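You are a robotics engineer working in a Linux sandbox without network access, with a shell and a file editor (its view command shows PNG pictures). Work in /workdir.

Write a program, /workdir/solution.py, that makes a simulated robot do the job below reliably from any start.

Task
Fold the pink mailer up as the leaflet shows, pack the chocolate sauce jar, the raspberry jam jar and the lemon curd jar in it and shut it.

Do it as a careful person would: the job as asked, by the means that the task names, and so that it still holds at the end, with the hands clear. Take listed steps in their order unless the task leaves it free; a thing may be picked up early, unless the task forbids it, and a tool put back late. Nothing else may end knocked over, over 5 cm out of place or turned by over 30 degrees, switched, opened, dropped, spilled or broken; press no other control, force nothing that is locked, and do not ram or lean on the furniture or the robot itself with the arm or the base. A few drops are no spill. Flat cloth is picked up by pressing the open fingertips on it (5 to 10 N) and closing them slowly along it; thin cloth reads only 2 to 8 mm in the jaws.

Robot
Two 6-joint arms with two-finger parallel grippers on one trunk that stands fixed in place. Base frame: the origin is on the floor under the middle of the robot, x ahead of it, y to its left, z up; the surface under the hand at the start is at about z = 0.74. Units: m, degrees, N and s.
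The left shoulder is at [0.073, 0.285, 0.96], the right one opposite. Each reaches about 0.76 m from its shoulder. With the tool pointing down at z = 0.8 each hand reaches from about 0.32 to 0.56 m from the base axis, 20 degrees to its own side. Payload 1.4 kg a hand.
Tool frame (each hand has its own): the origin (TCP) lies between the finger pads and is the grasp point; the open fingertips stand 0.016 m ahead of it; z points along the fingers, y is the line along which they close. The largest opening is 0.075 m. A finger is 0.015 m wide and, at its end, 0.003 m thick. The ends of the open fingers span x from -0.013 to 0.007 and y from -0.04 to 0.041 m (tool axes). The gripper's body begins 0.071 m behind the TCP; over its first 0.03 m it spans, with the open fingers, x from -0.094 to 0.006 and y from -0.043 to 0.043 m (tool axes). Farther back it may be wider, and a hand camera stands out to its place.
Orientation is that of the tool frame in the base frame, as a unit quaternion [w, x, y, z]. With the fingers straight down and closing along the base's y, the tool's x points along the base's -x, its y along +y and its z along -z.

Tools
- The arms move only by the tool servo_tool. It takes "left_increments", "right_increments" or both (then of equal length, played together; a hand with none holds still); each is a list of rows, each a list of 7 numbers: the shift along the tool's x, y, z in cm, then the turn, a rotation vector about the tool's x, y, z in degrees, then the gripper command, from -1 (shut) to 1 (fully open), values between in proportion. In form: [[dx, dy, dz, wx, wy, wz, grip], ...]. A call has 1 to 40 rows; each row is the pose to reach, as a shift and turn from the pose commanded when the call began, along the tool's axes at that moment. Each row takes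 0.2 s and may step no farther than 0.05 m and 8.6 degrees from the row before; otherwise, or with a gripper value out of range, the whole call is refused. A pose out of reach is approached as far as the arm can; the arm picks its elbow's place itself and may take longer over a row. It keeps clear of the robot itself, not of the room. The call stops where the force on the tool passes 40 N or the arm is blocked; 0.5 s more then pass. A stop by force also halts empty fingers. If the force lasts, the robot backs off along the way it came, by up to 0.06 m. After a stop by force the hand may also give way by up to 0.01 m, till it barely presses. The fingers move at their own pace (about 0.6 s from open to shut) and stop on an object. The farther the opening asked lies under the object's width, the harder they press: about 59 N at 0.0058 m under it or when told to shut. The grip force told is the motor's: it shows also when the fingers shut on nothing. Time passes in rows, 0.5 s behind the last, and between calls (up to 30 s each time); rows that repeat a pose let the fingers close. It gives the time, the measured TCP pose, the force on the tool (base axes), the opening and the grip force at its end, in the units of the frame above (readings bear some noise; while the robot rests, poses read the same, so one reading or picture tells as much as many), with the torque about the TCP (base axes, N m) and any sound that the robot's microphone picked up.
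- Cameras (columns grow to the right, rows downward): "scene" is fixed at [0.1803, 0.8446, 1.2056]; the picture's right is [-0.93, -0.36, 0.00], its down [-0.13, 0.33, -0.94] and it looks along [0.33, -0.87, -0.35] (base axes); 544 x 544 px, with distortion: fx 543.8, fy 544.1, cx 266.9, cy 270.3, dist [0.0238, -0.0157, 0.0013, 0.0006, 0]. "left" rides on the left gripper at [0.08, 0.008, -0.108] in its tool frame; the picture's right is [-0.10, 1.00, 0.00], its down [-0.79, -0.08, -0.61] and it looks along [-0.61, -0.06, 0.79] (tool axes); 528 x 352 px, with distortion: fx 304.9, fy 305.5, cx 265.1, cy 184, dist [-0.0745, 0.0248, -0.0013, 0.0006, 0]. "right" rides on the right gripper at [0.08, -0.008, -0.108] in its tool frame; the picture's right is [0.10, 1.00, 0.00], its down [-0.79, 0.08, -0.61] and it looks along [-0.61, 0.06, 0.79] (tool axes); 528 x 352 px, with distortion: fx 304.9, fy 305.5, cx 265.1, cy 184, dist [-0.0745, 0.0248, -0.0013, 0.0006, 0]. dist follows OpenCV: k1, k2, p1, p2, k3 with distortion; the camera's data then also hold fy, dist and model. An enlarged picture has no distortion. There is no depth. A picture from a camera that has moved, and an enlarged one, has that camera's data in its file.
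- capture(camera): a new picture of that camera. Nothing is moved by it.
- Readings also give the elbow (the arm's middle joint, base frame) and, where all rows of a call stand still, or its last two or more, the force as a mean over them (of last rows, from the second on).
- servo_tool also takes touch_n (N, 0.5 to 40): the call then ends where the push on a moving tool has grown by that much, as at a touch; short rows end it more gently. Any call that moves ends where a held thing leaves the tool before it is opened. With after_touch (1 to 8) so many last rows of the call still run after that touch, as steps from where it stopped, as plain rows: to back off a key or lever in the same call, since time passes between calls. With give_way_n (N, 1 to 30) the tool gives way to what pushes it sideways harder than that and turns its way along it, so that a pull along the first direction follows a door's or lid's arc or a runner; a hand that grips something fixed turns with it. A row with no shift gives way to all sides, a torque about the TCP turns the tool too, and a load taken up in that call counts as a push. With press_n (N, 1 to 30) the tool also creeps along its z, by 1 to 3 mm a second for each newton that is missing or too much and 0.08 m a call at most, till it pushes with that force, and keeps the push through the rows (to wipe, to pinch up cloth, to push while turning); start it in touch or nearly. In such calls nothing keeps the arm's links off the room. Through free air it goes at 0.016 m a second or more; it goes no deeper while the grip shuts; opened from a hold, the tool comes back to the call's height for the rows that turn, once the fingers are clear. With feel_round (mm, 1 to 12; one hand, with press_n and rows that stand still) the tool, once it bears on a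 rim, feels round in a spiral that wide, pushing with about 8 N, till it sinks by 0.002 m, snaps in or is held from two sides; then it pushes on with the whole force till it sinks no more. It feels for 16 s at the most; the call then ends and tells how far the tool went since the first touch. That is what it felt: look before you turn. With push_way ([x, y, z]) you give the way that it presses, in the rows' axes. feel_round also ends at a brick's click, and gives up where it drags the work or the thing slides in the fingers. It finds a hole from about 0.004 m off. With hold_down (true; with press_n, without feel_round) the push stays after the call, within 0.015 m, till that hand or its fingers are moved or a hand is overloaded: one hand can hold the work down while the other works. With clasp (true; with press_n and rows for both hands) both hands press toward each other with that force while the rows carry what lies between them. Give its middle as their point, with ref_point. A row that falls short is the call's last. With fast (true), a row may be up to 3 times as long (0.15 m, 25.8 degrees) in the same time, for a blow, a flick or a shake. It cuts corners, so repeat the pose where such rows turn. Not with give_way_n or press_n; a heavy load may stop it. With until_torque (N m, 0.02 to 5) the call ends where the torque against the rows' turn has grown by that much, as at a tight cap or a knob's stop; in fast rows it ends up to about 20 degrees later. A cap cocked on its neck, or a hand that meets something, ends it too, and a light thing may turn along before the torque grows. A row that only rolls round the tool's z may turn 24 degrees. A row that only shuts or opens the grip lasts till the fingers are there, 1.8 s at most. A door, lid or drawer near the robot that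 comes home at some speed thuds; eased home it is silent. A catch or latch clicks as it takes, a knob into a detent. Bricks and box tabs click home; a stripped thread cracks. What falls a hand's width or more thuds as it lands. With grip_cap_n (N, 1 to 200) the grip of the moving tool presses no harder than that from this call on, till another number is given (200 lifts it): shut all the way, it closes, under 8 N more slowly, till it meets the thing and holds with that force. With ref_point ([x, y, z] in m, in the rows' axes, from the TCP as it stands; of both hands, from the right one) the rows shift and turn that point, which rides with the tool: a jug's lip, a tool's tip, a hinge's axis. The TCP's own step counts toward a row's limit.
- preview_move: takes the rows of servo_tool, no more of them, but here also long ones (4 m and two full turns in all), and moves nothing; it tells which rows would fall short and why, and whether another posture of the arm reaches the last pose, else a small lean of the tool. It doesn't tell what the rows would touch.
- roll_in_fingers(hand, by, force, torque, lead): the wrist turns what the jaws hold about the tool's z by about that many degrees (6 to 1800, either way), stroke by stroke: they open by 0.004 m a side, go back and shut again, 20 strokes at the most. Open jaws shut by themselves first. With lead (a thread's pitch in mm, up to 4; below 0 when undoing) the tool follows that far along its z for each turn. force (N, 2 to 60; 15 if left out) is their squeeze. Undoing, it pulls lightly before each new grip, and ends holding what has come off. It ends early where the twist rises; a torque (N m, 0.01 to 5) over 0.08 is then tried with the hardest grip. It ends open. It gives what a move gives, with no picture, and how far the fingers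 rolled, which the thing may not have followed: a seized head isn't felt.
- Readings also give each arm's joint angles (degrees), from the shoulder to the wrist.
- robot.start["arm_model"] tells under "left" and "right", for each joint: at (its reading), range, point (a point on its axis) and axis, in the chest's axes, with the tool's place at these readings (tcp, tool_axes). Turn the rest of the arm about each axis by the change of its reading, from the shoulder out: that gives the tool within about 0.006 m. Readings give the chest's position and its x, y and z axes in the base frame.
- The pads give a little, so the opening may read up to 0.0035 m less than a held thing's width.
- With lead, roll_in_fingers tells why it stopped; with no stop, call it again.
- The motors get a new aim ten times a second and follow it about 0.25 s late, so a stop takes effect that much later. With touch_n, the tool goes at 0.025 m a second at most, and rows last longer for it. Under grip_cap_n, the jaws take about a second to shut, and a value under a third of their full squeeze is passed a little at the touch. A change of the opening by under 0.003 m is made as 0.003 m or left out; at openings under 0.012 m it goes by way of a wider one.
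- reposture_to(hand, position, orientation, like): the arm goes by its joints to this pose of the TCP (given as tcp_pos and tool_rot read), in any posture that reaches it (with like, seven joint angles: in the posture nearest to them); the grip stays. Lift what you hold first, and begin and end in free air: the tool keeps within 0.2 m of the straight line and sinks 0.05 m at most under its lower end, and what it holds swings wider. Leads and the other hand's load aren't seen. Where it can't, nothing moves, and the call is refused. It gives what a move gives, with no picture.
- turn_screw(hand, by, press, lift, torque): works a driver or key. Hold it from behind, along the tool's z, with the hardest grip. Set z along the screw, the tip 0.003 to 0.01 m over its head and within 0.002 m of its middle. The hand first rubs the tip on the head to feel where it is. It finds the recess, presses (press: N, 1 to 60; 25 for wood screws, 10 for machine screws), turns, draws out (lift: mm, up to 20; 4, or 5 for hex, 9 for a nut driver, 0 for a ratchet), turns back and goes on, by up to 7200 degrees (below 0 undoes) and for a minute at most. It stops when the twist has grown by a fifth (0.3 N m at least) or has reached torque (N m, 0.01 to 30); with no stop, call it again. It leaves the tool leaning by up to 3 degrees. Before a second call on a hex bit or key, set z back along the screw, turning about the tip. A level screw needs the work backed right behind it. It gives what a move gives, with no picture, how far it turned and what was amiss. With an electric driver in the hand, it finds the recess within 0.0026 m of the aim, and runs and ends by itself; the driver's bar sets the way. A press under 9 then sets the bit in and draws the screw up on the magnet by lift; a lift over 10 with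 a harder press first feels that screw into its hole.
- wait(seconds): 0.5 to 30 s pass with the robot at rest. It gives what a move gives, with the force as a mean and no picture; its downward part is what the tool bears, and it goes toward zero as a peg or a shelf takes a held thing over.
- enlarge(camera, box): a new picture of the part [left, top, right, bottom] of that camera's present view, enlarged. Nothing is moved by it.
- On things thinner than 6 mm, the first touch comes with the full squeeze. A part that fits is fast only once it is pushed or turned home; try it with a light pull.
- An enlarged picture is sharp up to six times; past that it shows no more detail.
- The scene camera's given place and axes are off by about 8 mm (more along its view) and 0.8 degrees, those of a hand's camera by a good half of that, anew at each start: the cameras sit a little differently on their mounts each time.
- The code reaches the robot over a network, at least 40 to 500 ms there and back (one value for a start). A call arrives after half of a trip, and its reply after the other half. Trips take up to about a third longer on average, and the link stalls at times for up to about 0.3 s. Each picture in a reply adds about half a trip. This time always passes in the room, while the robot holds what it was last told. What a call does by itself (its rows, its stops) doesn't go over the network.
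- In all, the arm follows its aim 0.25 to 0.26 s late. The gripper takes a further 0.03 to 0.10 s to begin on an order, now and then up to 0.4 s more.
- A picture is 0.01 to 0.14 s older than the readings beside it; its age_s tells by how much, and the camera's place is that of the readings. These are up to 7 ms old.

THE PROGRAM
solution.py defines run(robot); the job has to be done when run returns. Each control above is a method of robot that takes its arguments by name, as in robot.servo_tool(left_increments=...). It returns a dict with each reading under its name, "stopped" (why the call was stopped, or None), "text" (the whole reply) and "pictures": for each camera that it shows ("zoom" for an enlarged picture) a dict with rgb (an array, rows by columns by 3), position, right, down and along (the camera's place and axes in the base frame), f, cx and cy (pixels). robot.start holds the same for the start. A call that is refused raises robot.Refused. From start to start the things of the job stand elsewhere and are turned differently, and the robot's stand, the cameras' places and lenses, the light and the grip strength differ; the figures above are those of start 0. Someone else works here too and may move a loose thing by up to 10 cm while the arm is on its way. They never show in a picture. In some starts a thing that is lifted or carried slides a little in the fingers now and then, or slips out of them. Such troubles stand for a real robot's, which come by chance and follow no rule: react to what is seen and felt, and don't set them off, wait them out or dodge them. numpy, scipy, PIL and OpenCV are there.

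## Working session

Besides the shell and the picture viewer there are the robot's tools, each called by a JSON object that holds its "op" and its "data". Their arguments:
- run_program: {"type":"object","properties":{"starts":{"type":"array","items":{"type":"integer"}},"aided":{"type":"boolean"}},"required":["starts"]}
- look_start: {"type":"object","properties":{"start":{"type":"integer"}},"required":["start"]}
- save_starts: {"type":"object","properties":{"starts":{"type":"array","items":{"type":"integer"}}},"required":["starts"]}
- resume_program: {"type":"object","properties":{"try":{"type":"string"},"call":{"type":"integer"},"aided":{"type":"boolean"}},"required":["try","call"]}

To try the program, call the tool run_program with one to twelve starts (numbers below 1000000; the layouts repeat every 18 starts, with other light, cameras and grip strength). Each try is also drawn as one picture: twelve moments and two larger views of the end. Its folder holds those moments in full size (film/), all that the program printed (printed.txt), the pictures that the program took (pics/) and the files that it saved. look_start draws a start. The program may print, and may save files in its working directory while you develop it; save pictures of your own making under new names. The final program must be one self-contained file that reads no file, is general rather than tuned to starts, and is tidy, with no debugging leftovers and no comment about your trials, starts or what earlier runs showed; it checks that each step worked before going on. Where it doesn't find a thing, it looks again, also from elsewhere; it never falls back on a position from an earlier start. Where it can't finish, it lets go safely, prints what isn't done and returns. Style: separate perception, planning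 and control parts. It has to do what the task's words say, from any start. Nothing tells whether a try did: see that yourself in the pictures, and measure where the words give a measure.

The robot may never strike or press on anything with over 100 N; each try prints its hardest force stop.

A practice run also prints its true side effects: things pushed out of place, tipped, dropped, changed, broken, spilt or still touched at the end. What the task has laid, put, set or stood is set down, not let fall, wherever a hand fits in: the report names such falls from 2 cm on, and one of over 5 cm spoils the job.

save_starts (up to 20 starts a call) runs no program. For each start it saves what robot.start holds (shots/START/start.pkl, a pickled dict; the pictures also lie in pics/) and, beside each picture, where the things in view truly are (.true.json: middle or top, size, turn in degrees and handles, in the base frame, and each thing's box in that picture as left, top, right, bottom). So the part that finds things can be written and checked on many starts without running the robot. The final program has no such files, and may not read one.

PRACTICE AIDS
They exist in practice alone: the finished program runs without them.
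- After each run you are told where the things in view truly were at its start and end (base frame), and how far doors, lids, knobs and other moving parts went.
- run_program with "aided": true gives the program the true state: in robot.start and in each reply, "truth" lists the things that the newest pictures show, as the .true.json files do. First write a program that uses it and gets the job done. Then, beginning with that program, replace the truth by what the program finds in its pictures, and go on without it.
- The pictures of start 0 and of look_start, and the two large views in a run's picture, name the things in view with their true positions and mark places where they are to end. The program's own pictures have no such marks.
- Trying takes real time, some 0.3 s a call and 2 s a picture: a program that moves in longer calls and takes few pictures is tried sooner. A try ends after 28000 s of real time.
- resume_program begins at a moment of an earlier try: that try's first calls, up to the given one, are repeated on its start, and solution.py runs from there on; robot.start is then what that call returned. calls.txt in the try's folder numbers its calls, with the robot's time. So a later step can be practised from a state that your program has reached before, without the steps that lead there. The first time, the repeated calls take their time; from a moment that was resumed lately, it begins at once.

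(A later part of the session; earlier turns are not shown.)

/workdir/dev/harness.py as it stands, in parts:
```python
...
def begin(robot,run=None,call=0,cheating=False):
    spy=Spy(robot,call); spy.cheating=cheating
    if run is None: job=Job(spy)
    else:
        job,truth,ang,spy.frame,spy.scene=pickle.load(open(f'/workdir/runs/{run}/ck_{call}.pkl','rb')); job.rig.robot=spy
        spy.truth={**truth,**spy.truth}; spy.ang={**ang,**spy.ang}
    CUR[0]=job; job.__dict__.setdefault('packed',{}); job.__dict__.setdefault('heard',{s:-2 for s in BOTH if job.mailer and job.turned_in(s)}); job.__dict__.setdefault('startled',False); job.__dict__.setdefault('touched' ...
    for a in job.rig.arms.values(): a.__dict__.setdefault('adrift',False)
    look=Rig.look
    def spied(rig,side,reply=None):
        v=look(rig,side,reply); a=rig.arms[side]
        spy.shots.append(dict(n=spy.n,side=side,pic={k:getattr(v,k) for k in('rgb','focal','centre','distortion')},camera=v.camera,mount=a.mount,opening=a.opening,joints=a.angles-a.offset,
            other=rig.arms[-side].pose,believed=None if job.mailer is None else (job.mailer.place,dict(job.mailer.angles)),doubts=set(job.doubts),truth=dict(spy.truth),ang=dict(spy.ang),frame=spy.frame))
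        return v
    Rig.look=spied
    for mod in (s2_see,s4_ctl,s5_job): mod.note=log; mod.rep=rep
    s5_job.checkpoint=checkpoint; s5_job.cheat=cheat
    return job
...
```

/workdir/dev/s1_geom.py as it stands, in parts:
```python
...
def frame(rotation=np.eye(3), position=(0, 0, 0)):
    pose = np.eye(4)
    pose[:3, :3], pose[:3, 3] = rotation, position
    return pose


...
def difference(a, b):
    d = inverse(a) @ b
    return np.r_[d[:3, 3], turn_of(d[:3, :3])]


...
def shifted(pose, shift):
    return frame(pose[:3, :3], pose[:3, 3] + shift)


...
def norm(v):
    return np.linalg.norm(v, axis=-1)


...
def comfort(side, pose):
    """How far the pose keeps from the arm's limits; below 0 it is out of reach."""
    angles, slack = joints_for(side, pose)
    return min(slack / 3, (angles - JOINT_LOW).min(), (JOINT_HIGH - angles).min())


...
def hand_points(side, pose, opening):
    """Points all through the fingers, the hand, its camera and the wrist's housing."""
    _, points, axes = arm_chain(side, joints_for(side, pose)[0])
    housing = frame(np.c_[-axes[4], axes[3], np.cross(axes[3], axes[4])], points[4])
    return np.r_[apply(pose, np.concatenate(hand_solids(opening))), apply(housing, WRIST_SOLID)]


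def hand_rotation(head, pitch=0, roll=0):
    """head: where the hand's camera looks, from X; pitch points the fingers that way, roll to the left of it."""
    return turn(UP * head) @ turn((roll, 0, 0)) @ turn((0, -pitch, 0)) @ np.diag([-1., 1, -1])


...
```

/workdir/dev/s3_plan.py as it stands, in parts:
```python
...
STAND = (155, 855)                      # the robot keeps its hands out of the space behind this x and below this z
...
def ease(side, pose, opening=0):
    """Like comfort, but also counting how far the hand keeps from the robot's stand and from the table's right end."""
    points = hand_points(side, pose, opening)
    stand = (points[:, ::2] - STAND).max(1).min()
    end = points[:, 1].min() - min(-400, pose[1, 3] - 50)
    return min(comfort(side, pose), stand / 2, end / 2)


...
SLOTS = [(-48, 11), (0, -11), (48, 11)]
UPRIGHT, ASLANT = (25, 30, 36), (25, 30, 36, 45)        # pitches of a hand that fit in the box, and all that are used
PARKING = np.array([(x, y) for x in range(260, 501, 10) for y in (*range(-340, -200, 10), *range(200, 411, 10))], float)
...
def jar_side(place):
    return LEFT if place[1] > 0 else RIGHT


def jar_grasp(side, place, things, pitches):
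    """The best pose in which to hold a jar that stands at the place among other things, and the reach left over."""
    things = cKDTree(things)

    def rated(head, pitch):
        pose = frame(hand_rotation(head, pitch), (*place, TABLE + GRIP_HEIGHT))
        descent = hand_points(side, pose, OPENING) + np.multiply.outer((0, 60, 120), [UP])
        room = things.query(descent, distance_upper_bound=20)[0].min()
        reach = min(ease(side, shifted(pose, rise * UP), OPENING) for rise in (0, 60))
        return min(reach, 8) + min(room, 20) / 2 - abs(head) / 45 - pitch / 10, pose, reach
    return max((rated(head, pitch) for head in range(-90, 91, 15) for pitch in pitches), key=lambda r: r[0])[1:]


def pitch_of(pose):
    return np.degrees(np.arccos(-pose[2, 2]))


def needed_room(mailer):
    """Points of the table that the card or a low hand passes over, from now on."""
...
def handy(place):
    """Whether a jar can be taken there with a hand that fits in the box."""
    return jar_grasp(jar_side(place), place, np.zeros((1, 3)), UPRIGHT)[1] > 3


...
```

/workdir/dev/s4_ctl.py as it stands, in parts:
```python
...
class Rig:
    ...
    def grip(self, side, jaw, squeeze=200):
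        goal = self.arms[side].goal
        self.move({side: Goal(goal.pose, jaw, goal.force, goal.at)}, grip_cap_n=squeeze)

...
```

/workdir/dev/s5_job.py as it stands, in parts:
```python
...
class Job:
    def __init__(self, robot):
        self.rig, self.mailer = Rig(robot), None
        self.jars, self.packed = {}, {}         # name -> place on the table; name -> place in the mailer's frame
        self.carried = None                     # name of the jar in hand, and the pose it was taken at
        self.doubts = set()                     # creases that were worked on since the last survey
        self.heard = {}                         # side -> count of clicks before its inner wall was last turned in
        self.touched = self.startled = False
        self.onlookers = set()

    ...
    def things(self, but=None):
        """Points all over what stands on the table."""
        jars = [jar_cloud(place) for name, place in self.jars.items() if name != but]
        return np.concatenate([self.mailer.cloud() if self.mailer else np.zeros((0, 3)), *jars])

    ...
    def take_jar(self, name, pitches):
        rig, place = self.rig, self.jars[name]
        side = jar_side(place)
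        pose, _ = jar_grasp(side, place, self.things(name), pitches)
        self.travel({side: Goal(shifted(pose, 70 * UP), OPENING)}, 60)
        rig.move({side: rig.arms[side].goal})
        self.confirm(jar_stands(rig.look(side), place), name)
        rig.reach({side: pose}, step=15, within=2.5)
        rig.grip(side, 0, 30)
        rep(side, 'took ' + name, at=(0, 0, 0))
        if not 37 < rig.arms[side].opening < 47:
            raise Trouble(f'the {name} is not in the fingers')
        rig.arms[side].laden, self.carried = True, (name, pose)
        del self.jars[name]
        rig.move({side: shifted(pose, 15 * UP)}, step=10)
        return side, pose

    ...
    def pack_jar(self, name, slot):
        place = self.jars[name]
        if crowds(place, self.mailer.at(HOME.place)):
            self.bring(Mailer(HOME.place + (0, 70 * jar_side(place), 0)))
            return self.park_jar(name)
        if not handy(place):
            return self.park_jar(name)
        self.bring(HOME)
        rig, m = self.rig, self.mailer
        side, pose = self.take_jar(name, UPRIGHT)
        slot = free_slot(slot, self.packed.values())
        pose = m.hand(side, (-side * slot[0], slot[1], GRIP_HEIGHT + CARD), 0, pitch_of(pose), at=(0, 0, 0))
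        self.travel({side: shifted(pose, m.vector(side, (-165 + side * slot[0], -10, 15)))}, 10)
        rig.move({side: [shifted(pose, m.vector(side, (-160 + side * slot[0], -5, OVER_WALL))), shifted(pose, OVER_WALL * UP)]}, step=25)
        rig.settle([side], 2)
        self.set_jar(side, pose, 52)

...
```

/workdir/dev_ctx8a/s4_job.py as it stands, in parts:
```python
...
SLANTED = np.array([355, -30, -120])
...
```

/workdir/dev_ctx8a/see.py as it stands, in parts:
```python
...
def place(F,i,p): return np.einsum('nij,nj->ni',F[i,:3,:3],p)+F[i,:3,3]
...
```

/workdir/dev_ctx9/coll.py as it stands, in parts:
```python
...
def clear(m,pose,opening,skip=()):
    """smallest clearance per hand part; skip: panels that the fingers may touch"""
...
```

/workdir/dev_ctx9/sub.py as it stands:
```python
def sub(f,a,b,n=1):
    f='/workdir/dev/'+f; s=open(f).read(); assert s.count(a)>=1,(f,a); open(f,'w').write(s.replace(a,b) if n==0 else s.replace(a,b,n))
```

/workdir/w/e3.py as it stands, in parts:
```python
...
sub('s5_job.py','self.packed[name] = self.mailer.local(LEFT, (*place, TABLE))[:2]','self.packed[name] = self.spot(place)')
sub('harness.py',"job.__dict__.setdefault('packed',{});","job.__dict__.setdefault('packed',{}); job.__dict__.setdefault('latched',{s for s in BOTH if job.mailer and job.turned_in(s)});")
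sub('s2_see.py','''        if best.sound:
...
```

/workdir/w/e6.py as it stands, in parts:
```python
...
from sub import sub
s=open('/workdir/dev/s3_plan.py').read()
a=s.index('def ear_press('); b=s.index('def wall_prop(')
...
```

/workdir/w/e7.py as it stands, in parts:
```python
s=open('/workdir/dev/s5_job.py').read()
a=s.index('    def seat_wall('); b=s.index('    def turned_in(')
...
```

{"op": "run_program", "data": {"starts": [298,291,300,292], "aided": true}}

```text
start 298: the program ran to its end; ended at 1577 s after 987 calls; force stops 0; side effects: none; picture: runs/096_start298/film.png
truly, at the start (base frame, m): pink mailer middle [0.257, -0.124, 0.741], turned -98.0 degrees; chocolate sauce jar middle [0.477, -0.53, 0.759], turned -128.0 degrees; pink mailer inside top [0.261, -0.124, 0.743], turned -98.0 degrees; raspberry jam jar middle [0.398, 0.117, 0.759], turned 70.0 degrees; lemon curd jar middle [0.627, -0.243, 0.759], turned 54.0 degrees; pink mailer left wall top middle [0.282, 0.044, 0.741], turned to 0.0 degrees (shut 90.0, open 0.0); pink mailer left outer wall middle [0.277, 0.01, 0.741], turned to -0.0 degrees (shut 90.0, open 0.0); pink mailer left inner wall middle [0.287, 0.078, 0.741], turned to 0.0 degrees (shut 90.0, open 0.0); pink mailer left back ear middle [0.361, -0.013, 0.741], turned to 0.0 degrees (shut 90.0, open 0.0); pink mailer left front ear middle [0.189, 0.012, 0.741], turned to -0.0 degrees (shut 90.0, open 0.0); pink mailer front wall middle [0.17, -0.111, 0.741], turned to 0.0 degrees (shut 90.0, open 0.0); pink mailer back wall middle [0.344, -0.137, 0.741], turned to -0.0 degrees (shut 90.0, open 0.0); pink mailer left lid wing middle [0.447, -0.036, 0.741], turned to 0.0 degrees (shut 90.0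, open 0.0); pink mailer right wall top middle [0.232, -0.292, 0.741], turned to 0.0 degrees (shut 90.0, open 0.0); pink mailer right outer wall middle [0.237, -0.257, 0.741], turned to -0.0 degrees (shut 90.0, open 0.0); pink mailer right back ear middle [0.324, -0.26, 0.741], turned to 0.0 degrees (shut 90.0, open 0.0)
truly, at the end (base frame, m): pink mailer left wall top middle [0.378, 0.136, 0.805], turned to 90.3 degrees (shut 90.0, open 0.0); pink mailer left outer wall middle [0.378, 0.139, 0.773], turned to 89.6 degrees (shut 90.0, open 0.0); pink mailer left lid wing middle [0.378, 0.124, 0.779], turned to 98.5 degrees (shut 90.0, open 0.0); pink mailer left inner wall middle [0.377, 0.132, 0.773], turned to 89.0 degrees (shut 90.0, open 0.0); pink mailer right wall top middle [0.361, -0.064, 0.805], turned to 89.2 degrees (shut 90.0, open 0.0); pink mailer lid middle [0.37, 0.036, 0.802], turned to 91.2 degrees (shut 90.0, open 0.0); pink mailer right outer wall middle [0.361, -0.067, 0.773], turned to 89.6 degrees (shut 90.0, open 0.0); pink mailer right inner wall middle [0.362, -0.06, 0.774], turned to 90.1 degrees (shut 90.0, open 0.0); pink mailer right lid wing middle [0.363, -0.053, 0.779], turned to 95.8 degrees (shut 90.0, open 0.0); pink mailer front wall middle [0.313, 0.041, 0.773], turned to 89.2 degrees (shut 90.0, open 0.0); pink mailer tuck flap middle [0.316, 0.04, 0.772], turned to 88.4 degrees (shut 90.0, open 0.0); pink mailer back wall middle [0.425, 0.032, 0.773], turned to 91.2 degrees (shut 90.0, open 0.0); mailer leaflet middle [0.655, 0.24, 0.873], turned -85.0 degrees
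truly, parts that move: pink mailer left wall top turns from 90 (shut) to 0 (open) degrees: 0 at the start, -1.7 to 98.8 on the way, 90.3 at the end; pink mailer left outer wall turns from 90 (shut) to 0 (open) degrees: -0 at the start, -0 to 90.4 on the way, 89.6 at the end; pink mailer left inner wall turns from 90 (shut) to 0 (open) degrees: 0 at the start, -1.5 to 105.6 on the way, 89 at the end; pink mailer left back ear turns from 90 (shut) to 0 (open) degrees: 0 at the start, -21 to 172 on the way, 89.5 at the end; pink mailer left front ear turns from 90 (shut) to 0 (open) degrees: -0 at the start, -9.9 to 168.4 on the way, 89.5 at the end; pink mailer front wall turns from 90 (shut) to 0 (open) degrees: 0 at the start, 0 to 143.2 on the way, 89.2 at the end; pink mailer back wall turns from 90 (shut) to 0 (open) degrees: -0 at the start, -0.1 to 146.2 on the way, 91.2 at the end; pink mailer left lid wing turns from 90 (shut) to 0 (open) degrees: 0 at the start, 0 to 172 on the way, 98.5 at the end
packing the jars: injected drop

start 291: the program ran to its end; ended at 1937 s after 1374 calls; force stops 0; side effects: none; picture: runs/096_start291/film.png
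truly, at the start (base frame, m): pink mailer middle [0.305, -0.043, 0.741], turned -101.0 degrees; chocolate sauce jar middle [0.438, -0.284, 0.759], turned 9.0 degrees; pink mailer inside top [0.309, -0.043, 0.743], turned -101.0 degrees; raspberry jam jar middle [0.566, 0.319, 0.759], turned 98.0 degrees; lemon curd jar middle [0.668, -0.158, 0.759], turned -145.0 degrees; pink mailer right back ear middle [0.367, -0.181, 0.741], turned to 0.0 degrees (shut 90.0, open 0.0); pink mailer left outer wall middle [0.33, 0.09, 0.741], turned to -0.0 degrees (shut 90.0, open 0.0); pink mailer left wall top middle [0.336, 0.124, 0.741], turned to 0.0 degrees (shut 90.0, open 0.0); pink mailer right outer wall middle [0.28, -0.175, 0.741], turned to -0.0 degrees (shut 90.0, open 0.0); pink mailer right wall top middle [0.273, -0.209, 0.741], turned to 0.0 degrees (shut 90.0, open 0.0); pink mailer left inner wall middle [0.342, 0.158, 0.741], turned to 0.0 degrees (shut 90.0, open 0.0); pink mailer left front ear middle [0.243, 0.096, 0.741], turned to -0.0 degrees (shut 90.0, open 0.0); pink mailer left back ear middle [0.413, 0.064, 0.741], turned to 0.0 degrees (shut 90.0, open 0.0); pink mailer right lid wing middle [0.455, -0.188, 0.741], turned to 0.0 degrees (shut 90.0, open 0.0); pink mailer right inner wall middle [0.267, -0.243, 0.741], turned to 0.0 degrees (shut 90.0, open 0.0); pink mailer back wall middle [0.391, -0.059, 0.741], turned to -0.0 degrees (shut 90.0, open 0.0)
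truly, at the end (base frame, m): pink mailer middle [0.36, 0.054, 0.741], turned -89.0 degrees; chocolate sauce jar middle [0.445, -0.322, 0.759], turned 9.0 degrees; pink mailer inside top [0.364, 0.054, 0.743], turned -89.0 degrees; raspberry jam jar middle [0.37, 0.094, 0.762], turned 16.0 degrees; pink mailer tuck flap middle [0.459, 0.057, 0.936], turned to -0.0 degrees (shut 90.0, open 0.0); pink mailer left lid wing middle [0.431, 0.171, 0.857], turned to 0.4 degrees (shut 90.0, open 0.0); pink mailer right lid wing middle [0.437, -0.059, 0.857], turned to 0.1 degrees (shut 90.0, open 0.0); pink mailer left wall top middle [0.357, 0.154, 0.804], turned to 90.5 degrees (shut 90.0, open 0.0); pink mailer lid middle [0.434, 0.056, 0.857], turned to -16.9 degrees (shut 90.0, open 0.0); pink mailer right wall top middle [0.362, -0.046, 0.804], turned to 90.8 degrees (shut 90.0, open 0.0); pink mailer left front ear middle [0.326, 0.153, 0.772], turned to 89.5 degrees (shut 90.0, open 0.0); pink mailer left inner wall middle [0.357, 0.151, 0.773], turned to 88.8 degrees (shut 90.0, open 0.0); pink mailer left outer wall middle [0.357, 0.158, 0.773], turned to 89.6 degrees (shut 90.0, open 0.0); pink mailer left back ear middle [0.389, 0.155, 0.772], turned to 89.5 degrees (shut 90.0, open 0.0); pink mailer front wall middle [0.303, 0.053, 0.773], turned to 89.3 degrees (shut 90.0, open 0.0); pink mailer right outer wall middle [0.362, -0.049, 0.773], turned to 89.6 degrees (shut 90.0, open 0.0)
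truly, parts that move: pink mailer right back ear turns from 90 (shut) to 0 (open) degrees: 0 at the start, -17.2 to 172 on the way, 89.5 at the end; pink mailer left outer wall turns from 90 (shut) to 0 (open) degrees: -0 at the start, -0.5 to 90.4 on the way, 89.6 at the end; pink mailer left wall top turns from 90 (shut) to 0 (open) degrees: 0 at the start, -1.8 to 98.4 on the way, 90.5 at the end; pink mailer right outer wall turns from 90 (shut) to 0 (open) degrees: -0 at the start, -0.1 to 90.5 on the way, 89.6 at the end; pink mailer right wall top turns from 90 (shut) to 0 (open) degrees: 0 at the start, -1.1 to 99 on the way, 90.8 at the end; pink mailer left inner wall turns from 90 (shut) to 0 (open) degrees: 0 at the start, -1.6 to 110 on the way, 88.8 at the end; pink mailer left front ear turns from 90 (shut) to 0 (open) degrees: -0 at the start, -9.5 to 171.9 on the way, 89.5 at the end; pink mailer left back ear turns from 90 (shut) to 0 (open) degrees: 0 at the start, -17.2 to 172 on the way, 89.5 at the end
packing the jars: injected drop
packing the jars: the lemon curd jar seems to have been moved
packing the jars: a hand did not get to its place
packing the jars: a hand did not get to its place
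packing the jars: a hand did not get to its place
packing the jars: a hand did not get to its place
packing the jars: a hand did not get to its place
packing the jars: a hand did not get to its place
packing the jars: a hand did not get to its place
packing the jars: a hand did not get to its place
packing the jars: a hand did not get to its place
packing the jars: a hand did not get to its place

start 300: the program ran to its end; ended at 1852 s after 1210 calls; force stops 0; side effects: none; picture: runs/096_start300/film.png
truly, at the start (base frame, m): pink mailer middle [0.374, -0.079, 0.741], turned -67.0 degrees; chocolate sauce jar middle [0.552, -0.286, 0.759], turned 89.0 degrees; pink mailer inside top [0.377, -0.078, 0.743], turned -67.0 degrees; raspberry jam jar middle [0.473, 0.301, 0.759], turned -76.0 degrees; lemon curd jar middle [0.482, -0.317, 0.759], turned -104.0 degrees; pink mailer left outer wall middle [0.322, 0.045, 0.741], turned to -0.0 degrees (shut 90.0, open 0.0); pink mailer left front ear middle [0.246, 0.003, 0.741], turned to -0.0 degrees (shut 90.0, open 0.0); pink mailer left wall top middle [0.308, 0.077, 0.741], turned to 0.0 degrees (shut 90.0, open 0.0); pink mailer left inner wall middle [0.295, 0.109, 0.741], turned to 0.0 degrees (shut 90.0, open 0.0); pink mailer left back ear middle [0.406, 0.069, 0.741], turned to 0.0 degrees (shut 90.0, open 0.0); pink mailer front wall middle [0.293, -0.113, 0.741], turned to 0.0 degrees (shut 90.0, open 0.0); pink mailer back wall middle [0.455, -0.046, 0.741], turned to -0.0 degrees (shut 90.0, open 0.0); pink mailer left lid wing middle [0.491, 0.094, 0.741], turned to 0.0 degrees (shut 90.0, open 0.0); pink mailer lid middle [0.535, -0.012, 0.741], turned to -0.0 degrees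 (shut 90.0, open 0.0); pink mailer right front ear middle [0.342, -0.228, 0.741], turned to -0.0 degrees (shut 90.0, open 0.0); pink mailer right outer wall middle [0.426, -0.204, 0.741], turned to -0.0 degrees (shut 90.0, open 0.0)
truly, at the end (base frame, m): pink mailer left wall top middle [0.365, 0.137, 0.805], turned to 89.8 degrees (shut 90.0, open 0.0); pink mailer left outer wall middle [0.365, 0.14, 0.773], turned to 89.6 degrees (shut 90.0, open 0.0); pink mailer left lid wing middle [0.364, 0.125, 0.779], turned to 97.9 degrees (shut 90.0, open 0.0); pink mailer left inner wall middle [0.364, 0.133, 0.774], turned to 89.5 degrees (shut 90.0, open 0.0); pink mailer right wall top middle [0.346, -0.063, 0.805], turned to 89.5 degrees (shut 90.0, open 0.0); pink mailer lid middle [0.356, 0.037, 0.802], turned to 91.2 degrees (shut 90.0, open 0.0); pink mailer right outer wall middle [0.346, -0.066, 0.773], turned to 89.6 degrees (shut 90.0, open 0.0); pink mailer right inner wall middle [0.346, -0.059, 0.774], turned to 89.9 degrees (shut 90.0, open 0.0); pink mailer front wall middle [0.299, 0.042, 0.773], turned to 89.2 degrees (shut 90.0, open 0.0); pink mailer tuck flap middle [0.302, 0.042, 0.772], turned to 88.4 degrees (shut 90.0, open 0.0); pink mailer right lid wing middle [0.348, -0.052, 0.779], turned to 97.1 degrees (shut 90.0, open 0.0); pink mailer back wall middle [0.411, 0.032, 0.773], turned to 91.2 degrees (shut 90.0, open 0.0); mailer leaflet middle [0.756, 0.3, 0.873], turned -78.0 degrees
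truly, parts that move: pink mailer left outer wall turns from 90 (shut) to 0 (open) degrees: -0 at the start, -0.2 to 90.4 on the way, 89.6 at the end; pink mailer left front ear turns from 90 (shut) to 0 (open) degrees: -0 at the start, -10.2 to 170.7 on the way, 89.5 at the end; pink mailer left wall top turns from 90 (shut) to 0 (open) degrees: 0 at the start, -1.8 to 98.3 on the way, 89.8 at the end; pink mailer left inner wall turns from 90 (shut) to 0 (open) degrees: 0 at the start, -1.4 to 110.6 on the way, 89.5 at the end; pink mailer left back ear turns from 90 (shut) to 0 (open) degrees: 0 at the start, -19.4 to 172 on the way, 89.5 at the end; pink mailer front wall turns from 90 (shut) to 0 (open) degrees: 0 at the start, 0 to 143.1 on the way, 89.2 at the end; pink mailer back wall turns from 90 (shut) to 0 (open) degrees: -0 at the start, -0.4 to 145.5 on the way, 91.2 at the end; pink mailer left lid wing turns from 90 (shut) to 0 (open) degrees: 0 at the start, 0 to 172 on the way, 97.9 at the end
packing the jars: injected drop
packing the jars: the raspberry jam jar seems to have been moved
packing the jars: injected drop

start 292: the program ran to its end; ended at 1687 s after 1145 calls; force stops 0; side effects: none; picture: runs/096_start292/film.png
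truly, at the start (base frame, m): pink mailer middle [0.296, -0.073, 0.741], turned -66.0 degrees; chocolate sauce jar middle [0.501, -0.276, 0.759], turned -110.0 degrees; pink mailer inside top [0.3, -0.072, 0.743], turned -66.0 degrees; raspberry jam jar middle [0.463, 0.165, 0.759], turned -147.0 degrees; lemon curd jar middle [0.639, -0.221, 0.759], turned 109.0 degrees; pink mailer left back ear middle [0.324, 0.076, 0.741], turned to 0.0 degrees (shut 90.0, open 0.0); pink mailer left lid wing middle [0.408, 0.104, 0.741], turned to 0.0 degrees (shut 90.0, open 0.0); pink mailer left outer wall middle [0.241, 0.049, 0.741], turned to -0.0 degrees (shut 90.0, open 0.0); pink mailer left wall top middle [0.226, 0.081, 0.741], turned to 0.0 degrees (shut 90.0, open 0.0); pink mailer right wall top middle [0.367, -0.228, 0.741], turned to 0.0 degrees (shut 90.0, open 0.0); pink mailer right outer wall middle [0.352, -0.196, 0.741], turned to -0.0 degrees (shut 90.0, open 0.0); pink mailer right front ear middle [0.269, -0.223, 0.741], turned to -0.0 degrees (shut 90.0, open 0.0); pink mailer right inner wall middle [0.381, -0.259, 0.741], turned to 0.0 degrees (shut 90.0, open 0.0); pink mailer left inner wall middle [0.212, 0.112, 0.741], turned to 0.0 degrees (shut 90.0, open 0.0); pink mailer back wall middle [0.377, -0.037, 0.741], turned to -0.0 degrees (shut 90.0, open 0.0); pink mailer lid middle [0.455, -0.001, 0.741], turned to -0.0 degrees (shut 90.0, open 0.0)
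truly, at the end (base frame, m): pink mailer left wall top middle [0.359, 0.141, 0.804], turned to 91.0 degrees (shut 90.0, open 0.0); pink mailer left outer wall middle [0.359, 0.145, 0.773], turned to 89.6 degrees (shut 90.0, open 0.0); pink mailer left lid wing middle [0.36, 0.131, 0.779], turned to 94.4 degrees (shut 90.0, open 0.0); pink mailer left inner wall middle [0.359, 0.138, 0.773], turned to 88.4 degrees (shut 90.0, open 0.0); pink mailer right wall top middle [0.353, -0.059, 0.805], turned to 89.8 degrees (shut 90.0, open 0.0); pink mailer lid middle [0.356, 0.041, 0.802], turned to 91.2 degrees (shut 90.0, open 0.0); pink mailer right outer wall middle [0.353, -0.062, 0.773], turned to 89.6 degrees (shut 90.0, open 0.0); pink mailer right inner wall middle [0.353, -0.055, 0.774], turned to 89.6 degrees (shut 90.0, open 0.0); pink mailer right lid wing middle [0.354, -0.049, 0.779], turned to 95.0 degrees (shut 90.0, open 0.0); pink mailer front wall middle [0.299, 0.043, 0.773], turned to 89.2 degrees (shut 90.0, open 0.0); pink mailer tuck flap middle [0.302, 0.043, 0.772], turned to 88.4 degrees (shut 90.0, open 0.0); pink mailer back wall middle [0.412, 0.04, 0.773], turned to 91.2 degrees (shut 90.0, open 0.0); mailer leaflet middle [0.666, 0.23, 0.873], turned -80.0 degrees
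truly, parts that move: pink mailer left back ear turns from 90 (shut) to 0 (open) degrees: 0 at the start, -19.2 to 172 on the way, 89.5 at the end; pink mailer left lid wing turns from 90 (shut) to 0 (open) degrees: 0 at the start, -1.6 to 172 on the way, 94.4 at the end; pink mailer left outer wall turns from 90 (shut) to 0 (open) degrees: -0 at the start, -0.1 to 90.4 on the way, 89.6 at the end; pink mailer left wall top turns from 90 (shut) to 0 (open) degrees: 0 at the start, -1.7 to 99.2 on the way, 91 at the end; pink mailer right wall top turns from 90 (shut) to 0 (open) degrees: 0 at the start, -0.3 to 98.6 on the way, 89.8 at the end; pink mailer right outer wall turns from 90 (shut) to 0 (open) degrees: -0 at the start, -0 to 90.5 on the way, 89.6 at the end; pink mailer right front ear turns from 90 (shut) to 0 (open) degrees: -0 at the start, -9.7 to 172 on the way, 89.5 at the end; pink mailer right inner wall turns from 90 (shut) to 0 (open) degrees: 0 at the start, -0.7 to 107.7 on the way, 89.6 at the end
packing the jars: injected drop
packing the jars: injected drop
```

```bash
cd /workdir; for k in 298 300 292; do echo "=== $k"; grep -E "TROUBLE|STOP|FAILED|INJECT|^--.* [0-4]$" runs/096_start$k/log.txt | cut -c1-110; done; echo; grep -A52 "INJECT" runs/096_start291/log.txt | cut -c1-250 | grep -v -E "choc.* 0\.[0-9]+ |error|survey"
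```

```text
=== 298
#148 STOP stopped in row 9 (right hand): the held thing left the tool; the commanded pose is now the measured 
#535 STOP stopped in row 1 (left hand): the held thing left the tool; the commanded pose is now the measured o
INJECT drop beside raspberry jam jar
TROUBLE injected drop
=== 300
-- making room 4
-- moving the mailer 4
-- moving the mailer 3
INJECT drop wall raspberry jam jar
TROUBLE injected drop
TROUBLE the raspberry jam jar seems to have been moved
INJECT drop beside chocolate sauce jar
TROUBLE injected drop
=== 292
-- moving the mailer 4
#197 STOP stopped in row 9 (right hand): the held thing left the tool; the commanded pose is now the measured 
-- folding the front wall 4
INJECT drop wing raspberry jam jar
TROUBLE injected drop
INJECT drop wing lemon curd jar
TROUBLE injected drop

INJECT drop beside lemon curd jar
#725  > heard: thud
TROUBLE injected drop
   jar lemon curd jar 0.00 None
   jar raspberry jam jar 0.75 [376.1  79.6]
   jar lemon curd jar 0.68 [ 364. -107.]
== CK 748 packing the jars t=1143.5 (367 43 -87) lid:-18
   jars choc [ 426. -331.] lemo [ 364. -107.] rasp in [-48.  11.] | true rasp [376.2  83.1] t0 choc [ 426.9 -329.7] t0 lemo [ 362.3 -108.7] t0
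-- packing the jars 11
-- moving the mailer 6
   glance 0.77 0.96 1111 [-0.5  0.6 -0. ]
#754 pinched front wall r [-51 -57  34] miss [-1  0  1] w2.1/56 F [1 1 0] (368 43 -87) lid:-18
== CK 768 moving the mailer t=1171.1 (350 116 -90) lid:-17
   close look 0.54 [-1. -3.]
#773 took lemon curd jar r [-221   14   24] miss [0 0 0] w42.6/26 F [-1  0  0] (350 116 -90) lid:-17
#779 lowered r [-434  -88   37] miss [ 0 -2 -3] w42.6/26 F [ 0  0 -1] (350 116 -90) lid:-17
#780 lowered r [-434  -88   32] miss [ 0 -2 -4] w42.6/26 F [1 0 0] (350 116 -90) lid:-17
#781 lowered r [-434  -87   25] miss [ 0 -3 -4] w42.6/26 F [0 0 0] (350 116 -90) lid:-17
   jar raspberry jam jar 0.74 [361.5 152. ]
   jar lemon curd jar 0.69 [ 267. -318.]
== CK 803 packing the jars t=1226.6 (350 116 -90) lid:-17
   jars choc [ 426. -330.] lemo [ 267. -318.] rasp in [-48.  11.] | true rasp [360.4 155.4] t0 choc [ 426.9 -329.7] t0 lemo [ 267.1 -317.2] t0
-- packing the jars 10
-- moving the mailer 6
   glance 0.60 0.97 1071 [-0.2  1.8 -0.1]
#808 pinched front wall r [-51 -56  34] miss [0 0 1] w2.1/56 F [0 0 1] (351 116 -90) lid:-17
== CK 823 moving the mailer t=1254.4 (348 48 -90) lid:-17
   close look 0.12 [-14. -13.]
TROUBLE the lemon curd jar seems to have been moved
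   jar raspberry jam jar 0.75 [359.1  84.4]
   jar lemon curd jar 0.00 None
   jar None 0.17 [606. 155.]
   jar lemon curd jar 0.00 None
   jar None 0.35 [648. 138.]
   jar lemon curd jar 0.67 [ 209. -381.]
== CK 864 packing the jars t=1308.1 (348 48 -90) lid:-17
   jars choc [ 426. -330.] lemo [ 209. -381.] rasp in [-48.  11.] | true rasp [358.3  87.4] t0 choc [ 426.9 -329.7] t0 lemo [ 209.1 -378.4] t0
-- packing the jars 9
   close look 0.51 [-4.  0.]
#868  > right hand OOR: row 2 (row 2: the arm would meet the robot's body; short by 0.008 m and 0.0 degrees)
```

```bash
cd /workdir && grep -A22 "packing the jars 9" runs/096_start291/log.txt | cut -c1-200 | grep -v -E "error|survey|  jar "; cat > w/near2.py <<'E'
import sys; sys.path.insert(0,'/workdir/dev')
from harness import *
far=np.zeros((1,3))
def show(p,others=far):
    side=jar_side(p); out=[]
    for pit in (UPRIGHT,ASLANT):
        pose,reach=jar_grasp(side,np.array(p,float),others,pit)
        head=np.degrees(np.arctan2(pose[1,2],pose[0,2])); P=hand_points(side,pose,75)
        out.append('h%4d p%2d e%3d cf%3d st%3d end%3d'%(head,pitch_of(pose),reach,comfort(side,pose),(P[:,::2]-STAND).max(1).min(),P[:,1].min()-min(-400,pose[1,3]-50)))
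    print(p,*out,sep=' | ')
for p in [(209,-381),(180,-330),(200,-300),(200,-260),(230,-420),(270,-430),(180,330),(200,270),(200,400),(260,430),(440,-440),(540,-340),(550,380),(450,480)]: show(p)
E
python3 w/near2.py
```

```text
-- packing the jars 9
   close look 0.51 [-4.  0.]
#868  > right hand OOR: row 2 (row 2: the arm would meet the robot's body; short by 0.008 m and 0.0 degrees)
#870  > right hand OOR: row 1 (row 1: the arm would meet the robot's body; short by 0.017 m and 0.0 degrees)
#872  > right hand OOR: row 1 (row 1: the arm would meet the robot's body; short by 0.018 m and 0.0 degrees)
#874  > right hand OOR: row 1 (row 1: the arm would meet the robot's body; short by 0.019 m and 0.0 degrees)
TROUBLE a hand did not get to its place
== CK 915 packing the jars t=1379.0 (348 48 -90) lid:-17
   jars choc [ 425. -330.] lemo [ 209. -381.] rasp in [-48.  11.] | true rasp [358.3  87.4] t0 choc [ 426.9 -329.7] t0 lemo [ 209.1 -378.4] t0
-- packing the jars 8
   close look 0.51 [-4. -1.]
#919  > right hand OOR: row 2 (row 2: the arm would meet the robot's body; short by 0.012 m and 0.0 degrees)
#921  > right hand OOR: row 1 (row 1: the arm would meet the robot's body; short by 0.017 m and 0.0 degrees)
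#923  > right hand OOR: row 1 (row 1: the arm would meet the robot's body; short by 0.019 m and 0.0 degrees)
(209, -381) | h -89 p29 e -2 cf 10 st -5 end -2 | h -89 p29 e -2 cf 10 st -5 end -2
(180, -330) | h -89 p24 e-17 cf  5 st-34 end  8 | h -89 p24 e-17 cf  5 st-34 end  8
(200, -300) | h -89 p24 e -7 cf 12 st-14 end 38 | h -89 p24 e -7 cf 12 st-14 end 38
(200, -260) | h -89 p24 e -7 cf -1 st-14 end 78 | h -89 p24 e -7 cf -1 st-14 end 78
(230, -420) | h -89 p36 e  3 cf 14 st 15 end  7 | h -89 p45 e  7 cf 12 st 15 end 23
(270, -430) | h -89 p36 e  3 cf 23 st 55 end  7 | h -89 p45 e 11 cf 22 st 55 end 23
(180, 330) | h -89 p24 e-17 cf -1 st-34 end668 | h -89 p24 e-17 cf -1 st-34 end668
(200, 270) | h -89 p24 e -7 cf 10 st-14 end608 | h -89 p24 e -7 cf 10 st-14 end608
(200, 400) | h  89 p24 e -7 cf 10 st-14 end650 | h  89 p24 e -7 cf 10 st-14 end650
(260, 430) | h  75 p24 e 19 cf 21 st 38 end679 | h  75 p24 e 19 cf 21 st 38 end679
(440, -440) | h -89 p36 e  3 cf 42 st225 end  7 | h -89 p45 e 11 cf 39 st225 end 23
(540, -340) | h -89 p36 e  8 cf 17 st325 end 17 | h -89 p36 e  8 cf 17 st325 end 17
(550, 380) | h   0 p24 e 29 cf 32 st245 end720 | h   0 p24 e 29 cf 32 st245 end720
(450, 480) | h   0 p24 e 49 cf 53 st145 end820 | h   0 p24 e 49 cf 53 st145 end820
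```

View /workdir/runs/096_start291/film.png

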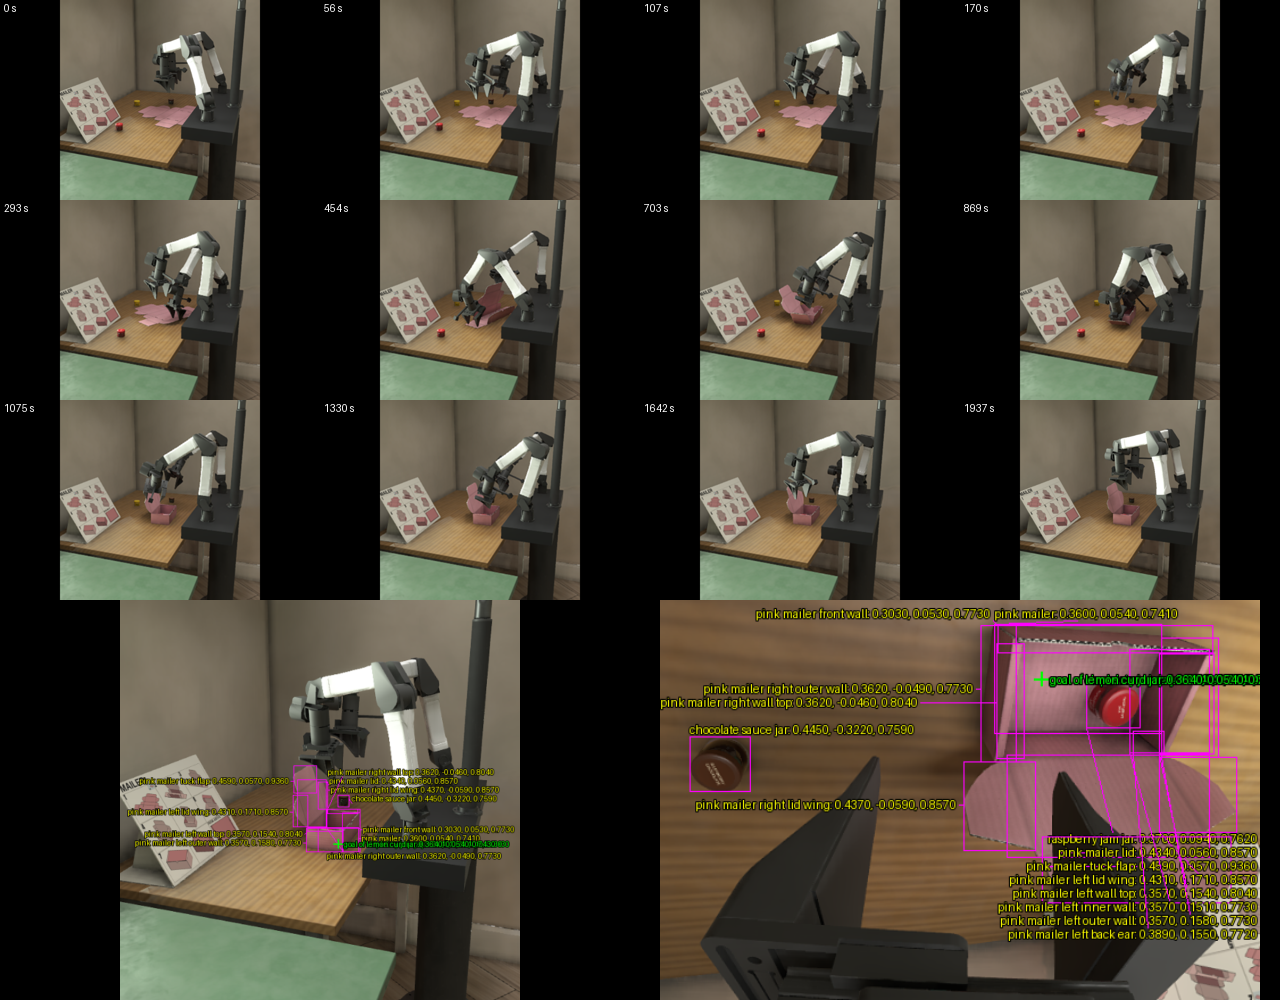

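```bash
cd /workdir && cat > w/near3.py <<'E'
import sys; sys.path.insert(0,'/workdir/dev')
from harness import *
def best(p,pitch):
    side=jar_side(p); out=[]
    for head in range(-120,121,15):
        pose=frame(hand_rotation(head,pitch),(*p,TABLE+GRIP_HEIGHT))
        out.append((min(ease(side,shifted(pose,r*UP),75) for r in (0,60)),head,comfort(side,pose)))
    return 'h%4d e%3d c%3d'%(max(out)[1],max(out)[0],max(out)[2])
print(' '*12,*['pitch %9d'%q for q in (-20,-10,0,10,25,45)],sep=' | ')
for p in [(209,-381),(180,-330),(200,-300),(200,-260),(225,-330),(180,330),(200,270),(200,400)]: print('%-12s'%str(p),*[best(p,q) for q in (-20,-10,0,10,25,45)],sep=' | ')
room=needed_room(SLANTED)
xs=range(260,561,20)
print('    ',*['%4d'%x for x in xs])
for y in (410,380,350,330,310,-300,-320,-340,-360): print('%4d'%y,*['%4d'%room.query((x,y))[0] for x in xs])
E
python3 w/near3.py; grep -h "meet the robot's body" runs/096_start291/log.txt | head -3 | cut -c1-140
```

```text
             | pitch       -20 | pitch       -10 | pitch         0 | pitch        10 | pitch        25 | pitch        45
(209, -381)  | h  30 e  0 c 35 | h  15 e -3 c 31 | h  15 e -4 c 24 | h   0 e -5 c 16 | h -90 e -5 c 11 | h-105 e -1 c  6
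(180, -330)  | h   0 e  5 c 33 | h   0 e  5 c 24 | h   0 e  4 c 15 | h  15 e -5 c  6 | h-105 e-16 c  9 | h-105 e-17 c-17
(200, -300)  | h   0 e 13 c 37 | h  15 e  9 c 28 | h  30 e  4 c 18 | h  45 e -5 c 10 | h -90 e -7 c 12 | h -90 e-13 c-13
(200, -260)  | h   0 e 13 c 38 | h  15 e  9 c 29 | h  30 e  4 c 20 | h  45 e -5 c 11 | h  90 e -7 c  9 | h -75 e-13 c-12
(225, -330)  | h  30 e 10 c 40 | h  15 e  6 c 33 | h  15 e  4 c 25 | h  15 e -5 c 16 | h -90 e  4 c 15 | h -90 e  2 c  2
(180, 330)   | h   0 e  7 c 33 | h   0 e  8 c 24 | h   0 e  4 c 15 | h  15 e -5 c  7 | h 105 e-16 c  9 | h 105 e-17 c-17
(200, 270)   | h   0 e 13 c 37 | h  15 e  9 c 27 | h  30 e  4 c 18 | h  45 e -5 c 10 | h  90 e -7 c  2 | h -90 e -7 c -1
(200, 400)   | h   0 e 13 c 42 | h  15 e  9 c 35 | h  30 e  4 c 26 | h  45 e -5 c 17 | h  90 e -7 c 10 | h 105 e -5 c 15
      260  280  300  320  340  360  380  400  420  440  460  480  500  520  540  560
 410   67   48   31   20   13   13   26   45   55   68   84   83   85   92  102  110
 380   63   44   26   11   13   12   17   18   34   53   57   53   56   66   76   83
 350   61   42   24    5    1    1    3    4   24   42   31   23   30   43   47   58
 330   65   45   26    8    0    2    1    8   16   24   14    3   19   23   30   46
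 310   52   38   32   13    0    0    3    4   17    4    8    3   10    3   19   34
-300   46   44   24    4    3    7   24   27   40   32   18    9    3   22   23   23
-320   66   48   31   20   13   13   26   45   55   46   37   28   22   31   43   43
-340   75   59   46   38   33   33   40   54   71   63   54   45   42   47   60   63
-360   87   74   64   56   53   53   58   68   82   81   72   64   62   66   75   83
#868  > right hand OOR: row 2 (row 2: the arm would meet the robot's body; short by 0.008 m and 0.0 degrees)
#870  > right hand OOR: row 1 (row 1: the arm would meet the robot's body; short by 0.017 m and 0.0 degrees)
#872  > right hand OOR: row 1 (row 1: the arm would meet the robot's body; short by 0.018 m and 0.0 degrees)
```

```bash
cd /workdir && python3 - <<'E'
import sys; sys.path.insert(0,'dev')
from sub import sub
sub('s3_plan.py',"UPRIGHT, ASLANT = (25, 30, 36), (25, 30, 36, 45)        # pitches of a hand that fit in the box, and all that are used",
 "UPRIGHT, ASLANT = (25, 30, 36), (-20, 25, 30, 36, 45)   # pitches of a hand that fit in the box, and all that are used")
sub('s3_plan.py','''def jar_grasp(side, place, things, pitches):
    """The best pose in which to hold a jar that stands at the place among other things, and the reach left over."""''',
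'''def jar_grasp(side, place, things, pitches, barred=()):
    """The best pose, unlike the barred ones, in which to hold a jar that stands among other things; and the reach left over."""''')
sub('s3_plan.py',"""        return min(reach, 8) + min(room, 20) / 2 - abs(head) / 45 - pitch / 10, pose, reach
""","""        alike = sum(norm(difference(pose, other)) < 35 for other in barred)
        return min(reach, 8) + min(room, 20) / 2 - abs(head) / 45 - abs(pitch - 25) / 10 - 8 * alike, pose, reach
""")
sub('s3_plan.py',"    return np.degrees(np.arccos(-pose[2, 2]))","    return np.degrees(np.arctan2(-pose[2, 0], -pose[2, 2]))")
sub('s3_plan.py',"    return jar_grasp(jar_side(place), place, np.zeros((1, 3)), UPRIGHT)[1] > 3","    return place[0] > STAND[0] + 85 and jar_grasp(jar_side(place), place, np.zeros((1, 3)), UPRIGHT)[1] > 3")
sub('s5_job.py',"""        pose, _ = jar_grasp(side, place, self.things(name), pitches)
""","""        pose, _ = jar_grasp(side, place, self.things(name), pitches, self.barred)
""")
sub('s5_job.py',"""        rig.reach({side: pose}, step=15, within=2.5)
        rig.grip(side, 0, 30)
""","""        self.barred.append(pose)
        rig.reach({side: pose}, step=15, within=2.5)
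        self.barred.clear()
        rig.grip(side, 0, 30)
""")
sub('s5_job.py',"        if not handy(place):\n","        if self.barred or not handy(place):\n")
sub('s5_job.py',"""        self.doubts = set() ""","""        self.barred = []                        # poses at a jar that the hand did not get to
        self.doubts = set() """)
sub('harness.py',"job.__dict__.setdefault('packed',{});","job.__dict__.setdefault('packed',{}); job.__dict__.setdefault('barred',[]);")
E
cat > w/near4.py <<'E'
import sys; sys.path.insert(0,'/workdir/dev')
from harness import *
print([round(pitch_of(frame(hand_rotation(h,p)))) for h,p in ((0,25),(70,-20),(-90,45))])
far=np.zeros((1,3))
xs=(170,190,210,230,260,300,400,500,600,660,700,740,780)
print('    ',*['%11d'%x for x in xs])
for y in (560,480,400,330,250,150,50,-60,-150,-250,-330,-380,-430,-530,-600):
    row=[]
    for x in xs:
        p=np.array((x,y),float); pose,reach=jar_grasp(jar_side(p),p,far,ASLANT); h=np.degrees(np.arctan2(-pose[1,0],-pose[0,0]))
        row.append('%4d%3.0f%3d%s'%(round(h),pitch_of(pose),reach,' *'[int(handy(p))]))
    print('%4d'%y,*row)
E
python3 w/near4.py
```

```text
[25, -20, 45]
             170         190         210         230         260         300         400         500         600         660         700         740         780
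 560    0-20  2     0-20 12     0-20 13    90 25  7    75 25 19*  -45 25 11*    0 25 47*    0 25 22*    0 36  8*   15 45  5    15 45 -6    15 45-19    15 45-31 
 480    0-20  2     0-20 12     0-20 13    90 25  7    75 25 19*  -45 25 11*    0 25 47*    0 25 35*    0 30 11*    0 45 12    15 45  2    15 45-10    15 45-23 
 400    0-20  2     0-20 12     0-20 13    90 25  7    75 25 19*  -45 25 11*    0 25 46*    0 25 43*    0 25 12*    0 36  8*    0 45  7     0 45 -5     0 45-18 
 330    0-20  2     0-20 12     0-20 13    90 25  7   -75 25 19*  -45 25 11*    0 25 42*    0 25 47*    0 25 15*    0 36 11*    0 45  9     0 45 -3     0 45-16 
 250    0-20  2     0-20 12     0-20 13   -90 25  7   -75 25 18*  -45 25 11*    0 25 43*    0 25 47*    0 25 14*    0 36 10*    0 45  9     0 45 -3     0 45-16 
 150    0-20  2     0-20 12     0-20 13   -90 25  7   -75 25 19*  -45 25 11*    0 25 47*    0 25 38*    0 25  8*    0 45 15*  -15 45  4   -15 45 -8   -15 45-21 
  50    0-20  2     0-20 12     0-20 13   -90 25  7   -75 25 19*  -45 25 11*    0 25 47*    0 25 23*    0 36  9*  -15 45  6   -15 45 -5   -15 45-17   -15 45-30 
 -60    0-20  2     0-20 12     0-20 13    90 25  7    75 25 19*  -45 25 11*    0 25 47*    0 25 25*    0 36 11*   15 45  7    15 45 -4    15 45-16    15 45-29 
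-150    0-20  2     0-20 12     0-20 13    90 25  7    75 25 19*  -45 25 11*    0 25 47*    0 25 38*    0 25  8*    0 45 15*   15 45  4    15 45 -8    15 45-21 
-250    0-20  2     0-20 12     0-20 13     0-20 16   -75 25 19*  -45 25 11*    0 25 43*    0 25 45*    0 25 14*    0 36 10*    0 45  9     0 45 -3     0 45-16 
-330    0-20  2    15-20  7    30-20 10   -90 30  7   -90 30  8*  -90 30  8*  -90 30  8*  -90 30  8*    0 25  5*    0 36  5*    0 45  5     0 45 -3     0 45-16 
-380   15-20 -2    30-20  0   -90 30 -2   -90 45  7   -90 45 11*  -90 45 11*  -90 45 11*  -90 45 11*  -75 45  4   -60 45  0     0 36 -4     0 45 -4     0 45-17 
-430   15-20 -2    30-20  0   -90 30 -2   -90 45  7   -90 45 11*  -90 45 11*  -90 45 11*  -90 45 11*  -75 45  4   -60 45  0     0 45 -4   -15 45 -7   -15 45-20 
-530   15-20 -2    30-20  0   -90 30 -2   -90 45  7   -90 45 11*  -90 45 11*  -90 45 11*  -90 45 11*  -75 45  4   -60 45 -1     0 45 -5   -15 45-15   -15 45-28 
-600   15-20 -2    30-20  0   -90 30 -2   -90 45  7   -90 45 11*  -90 45 11*  -90 45 11*  -90 45 11*  -75 45  2     0 45 -4   -30 45-11   -15 45-24   -15 45-36 
```

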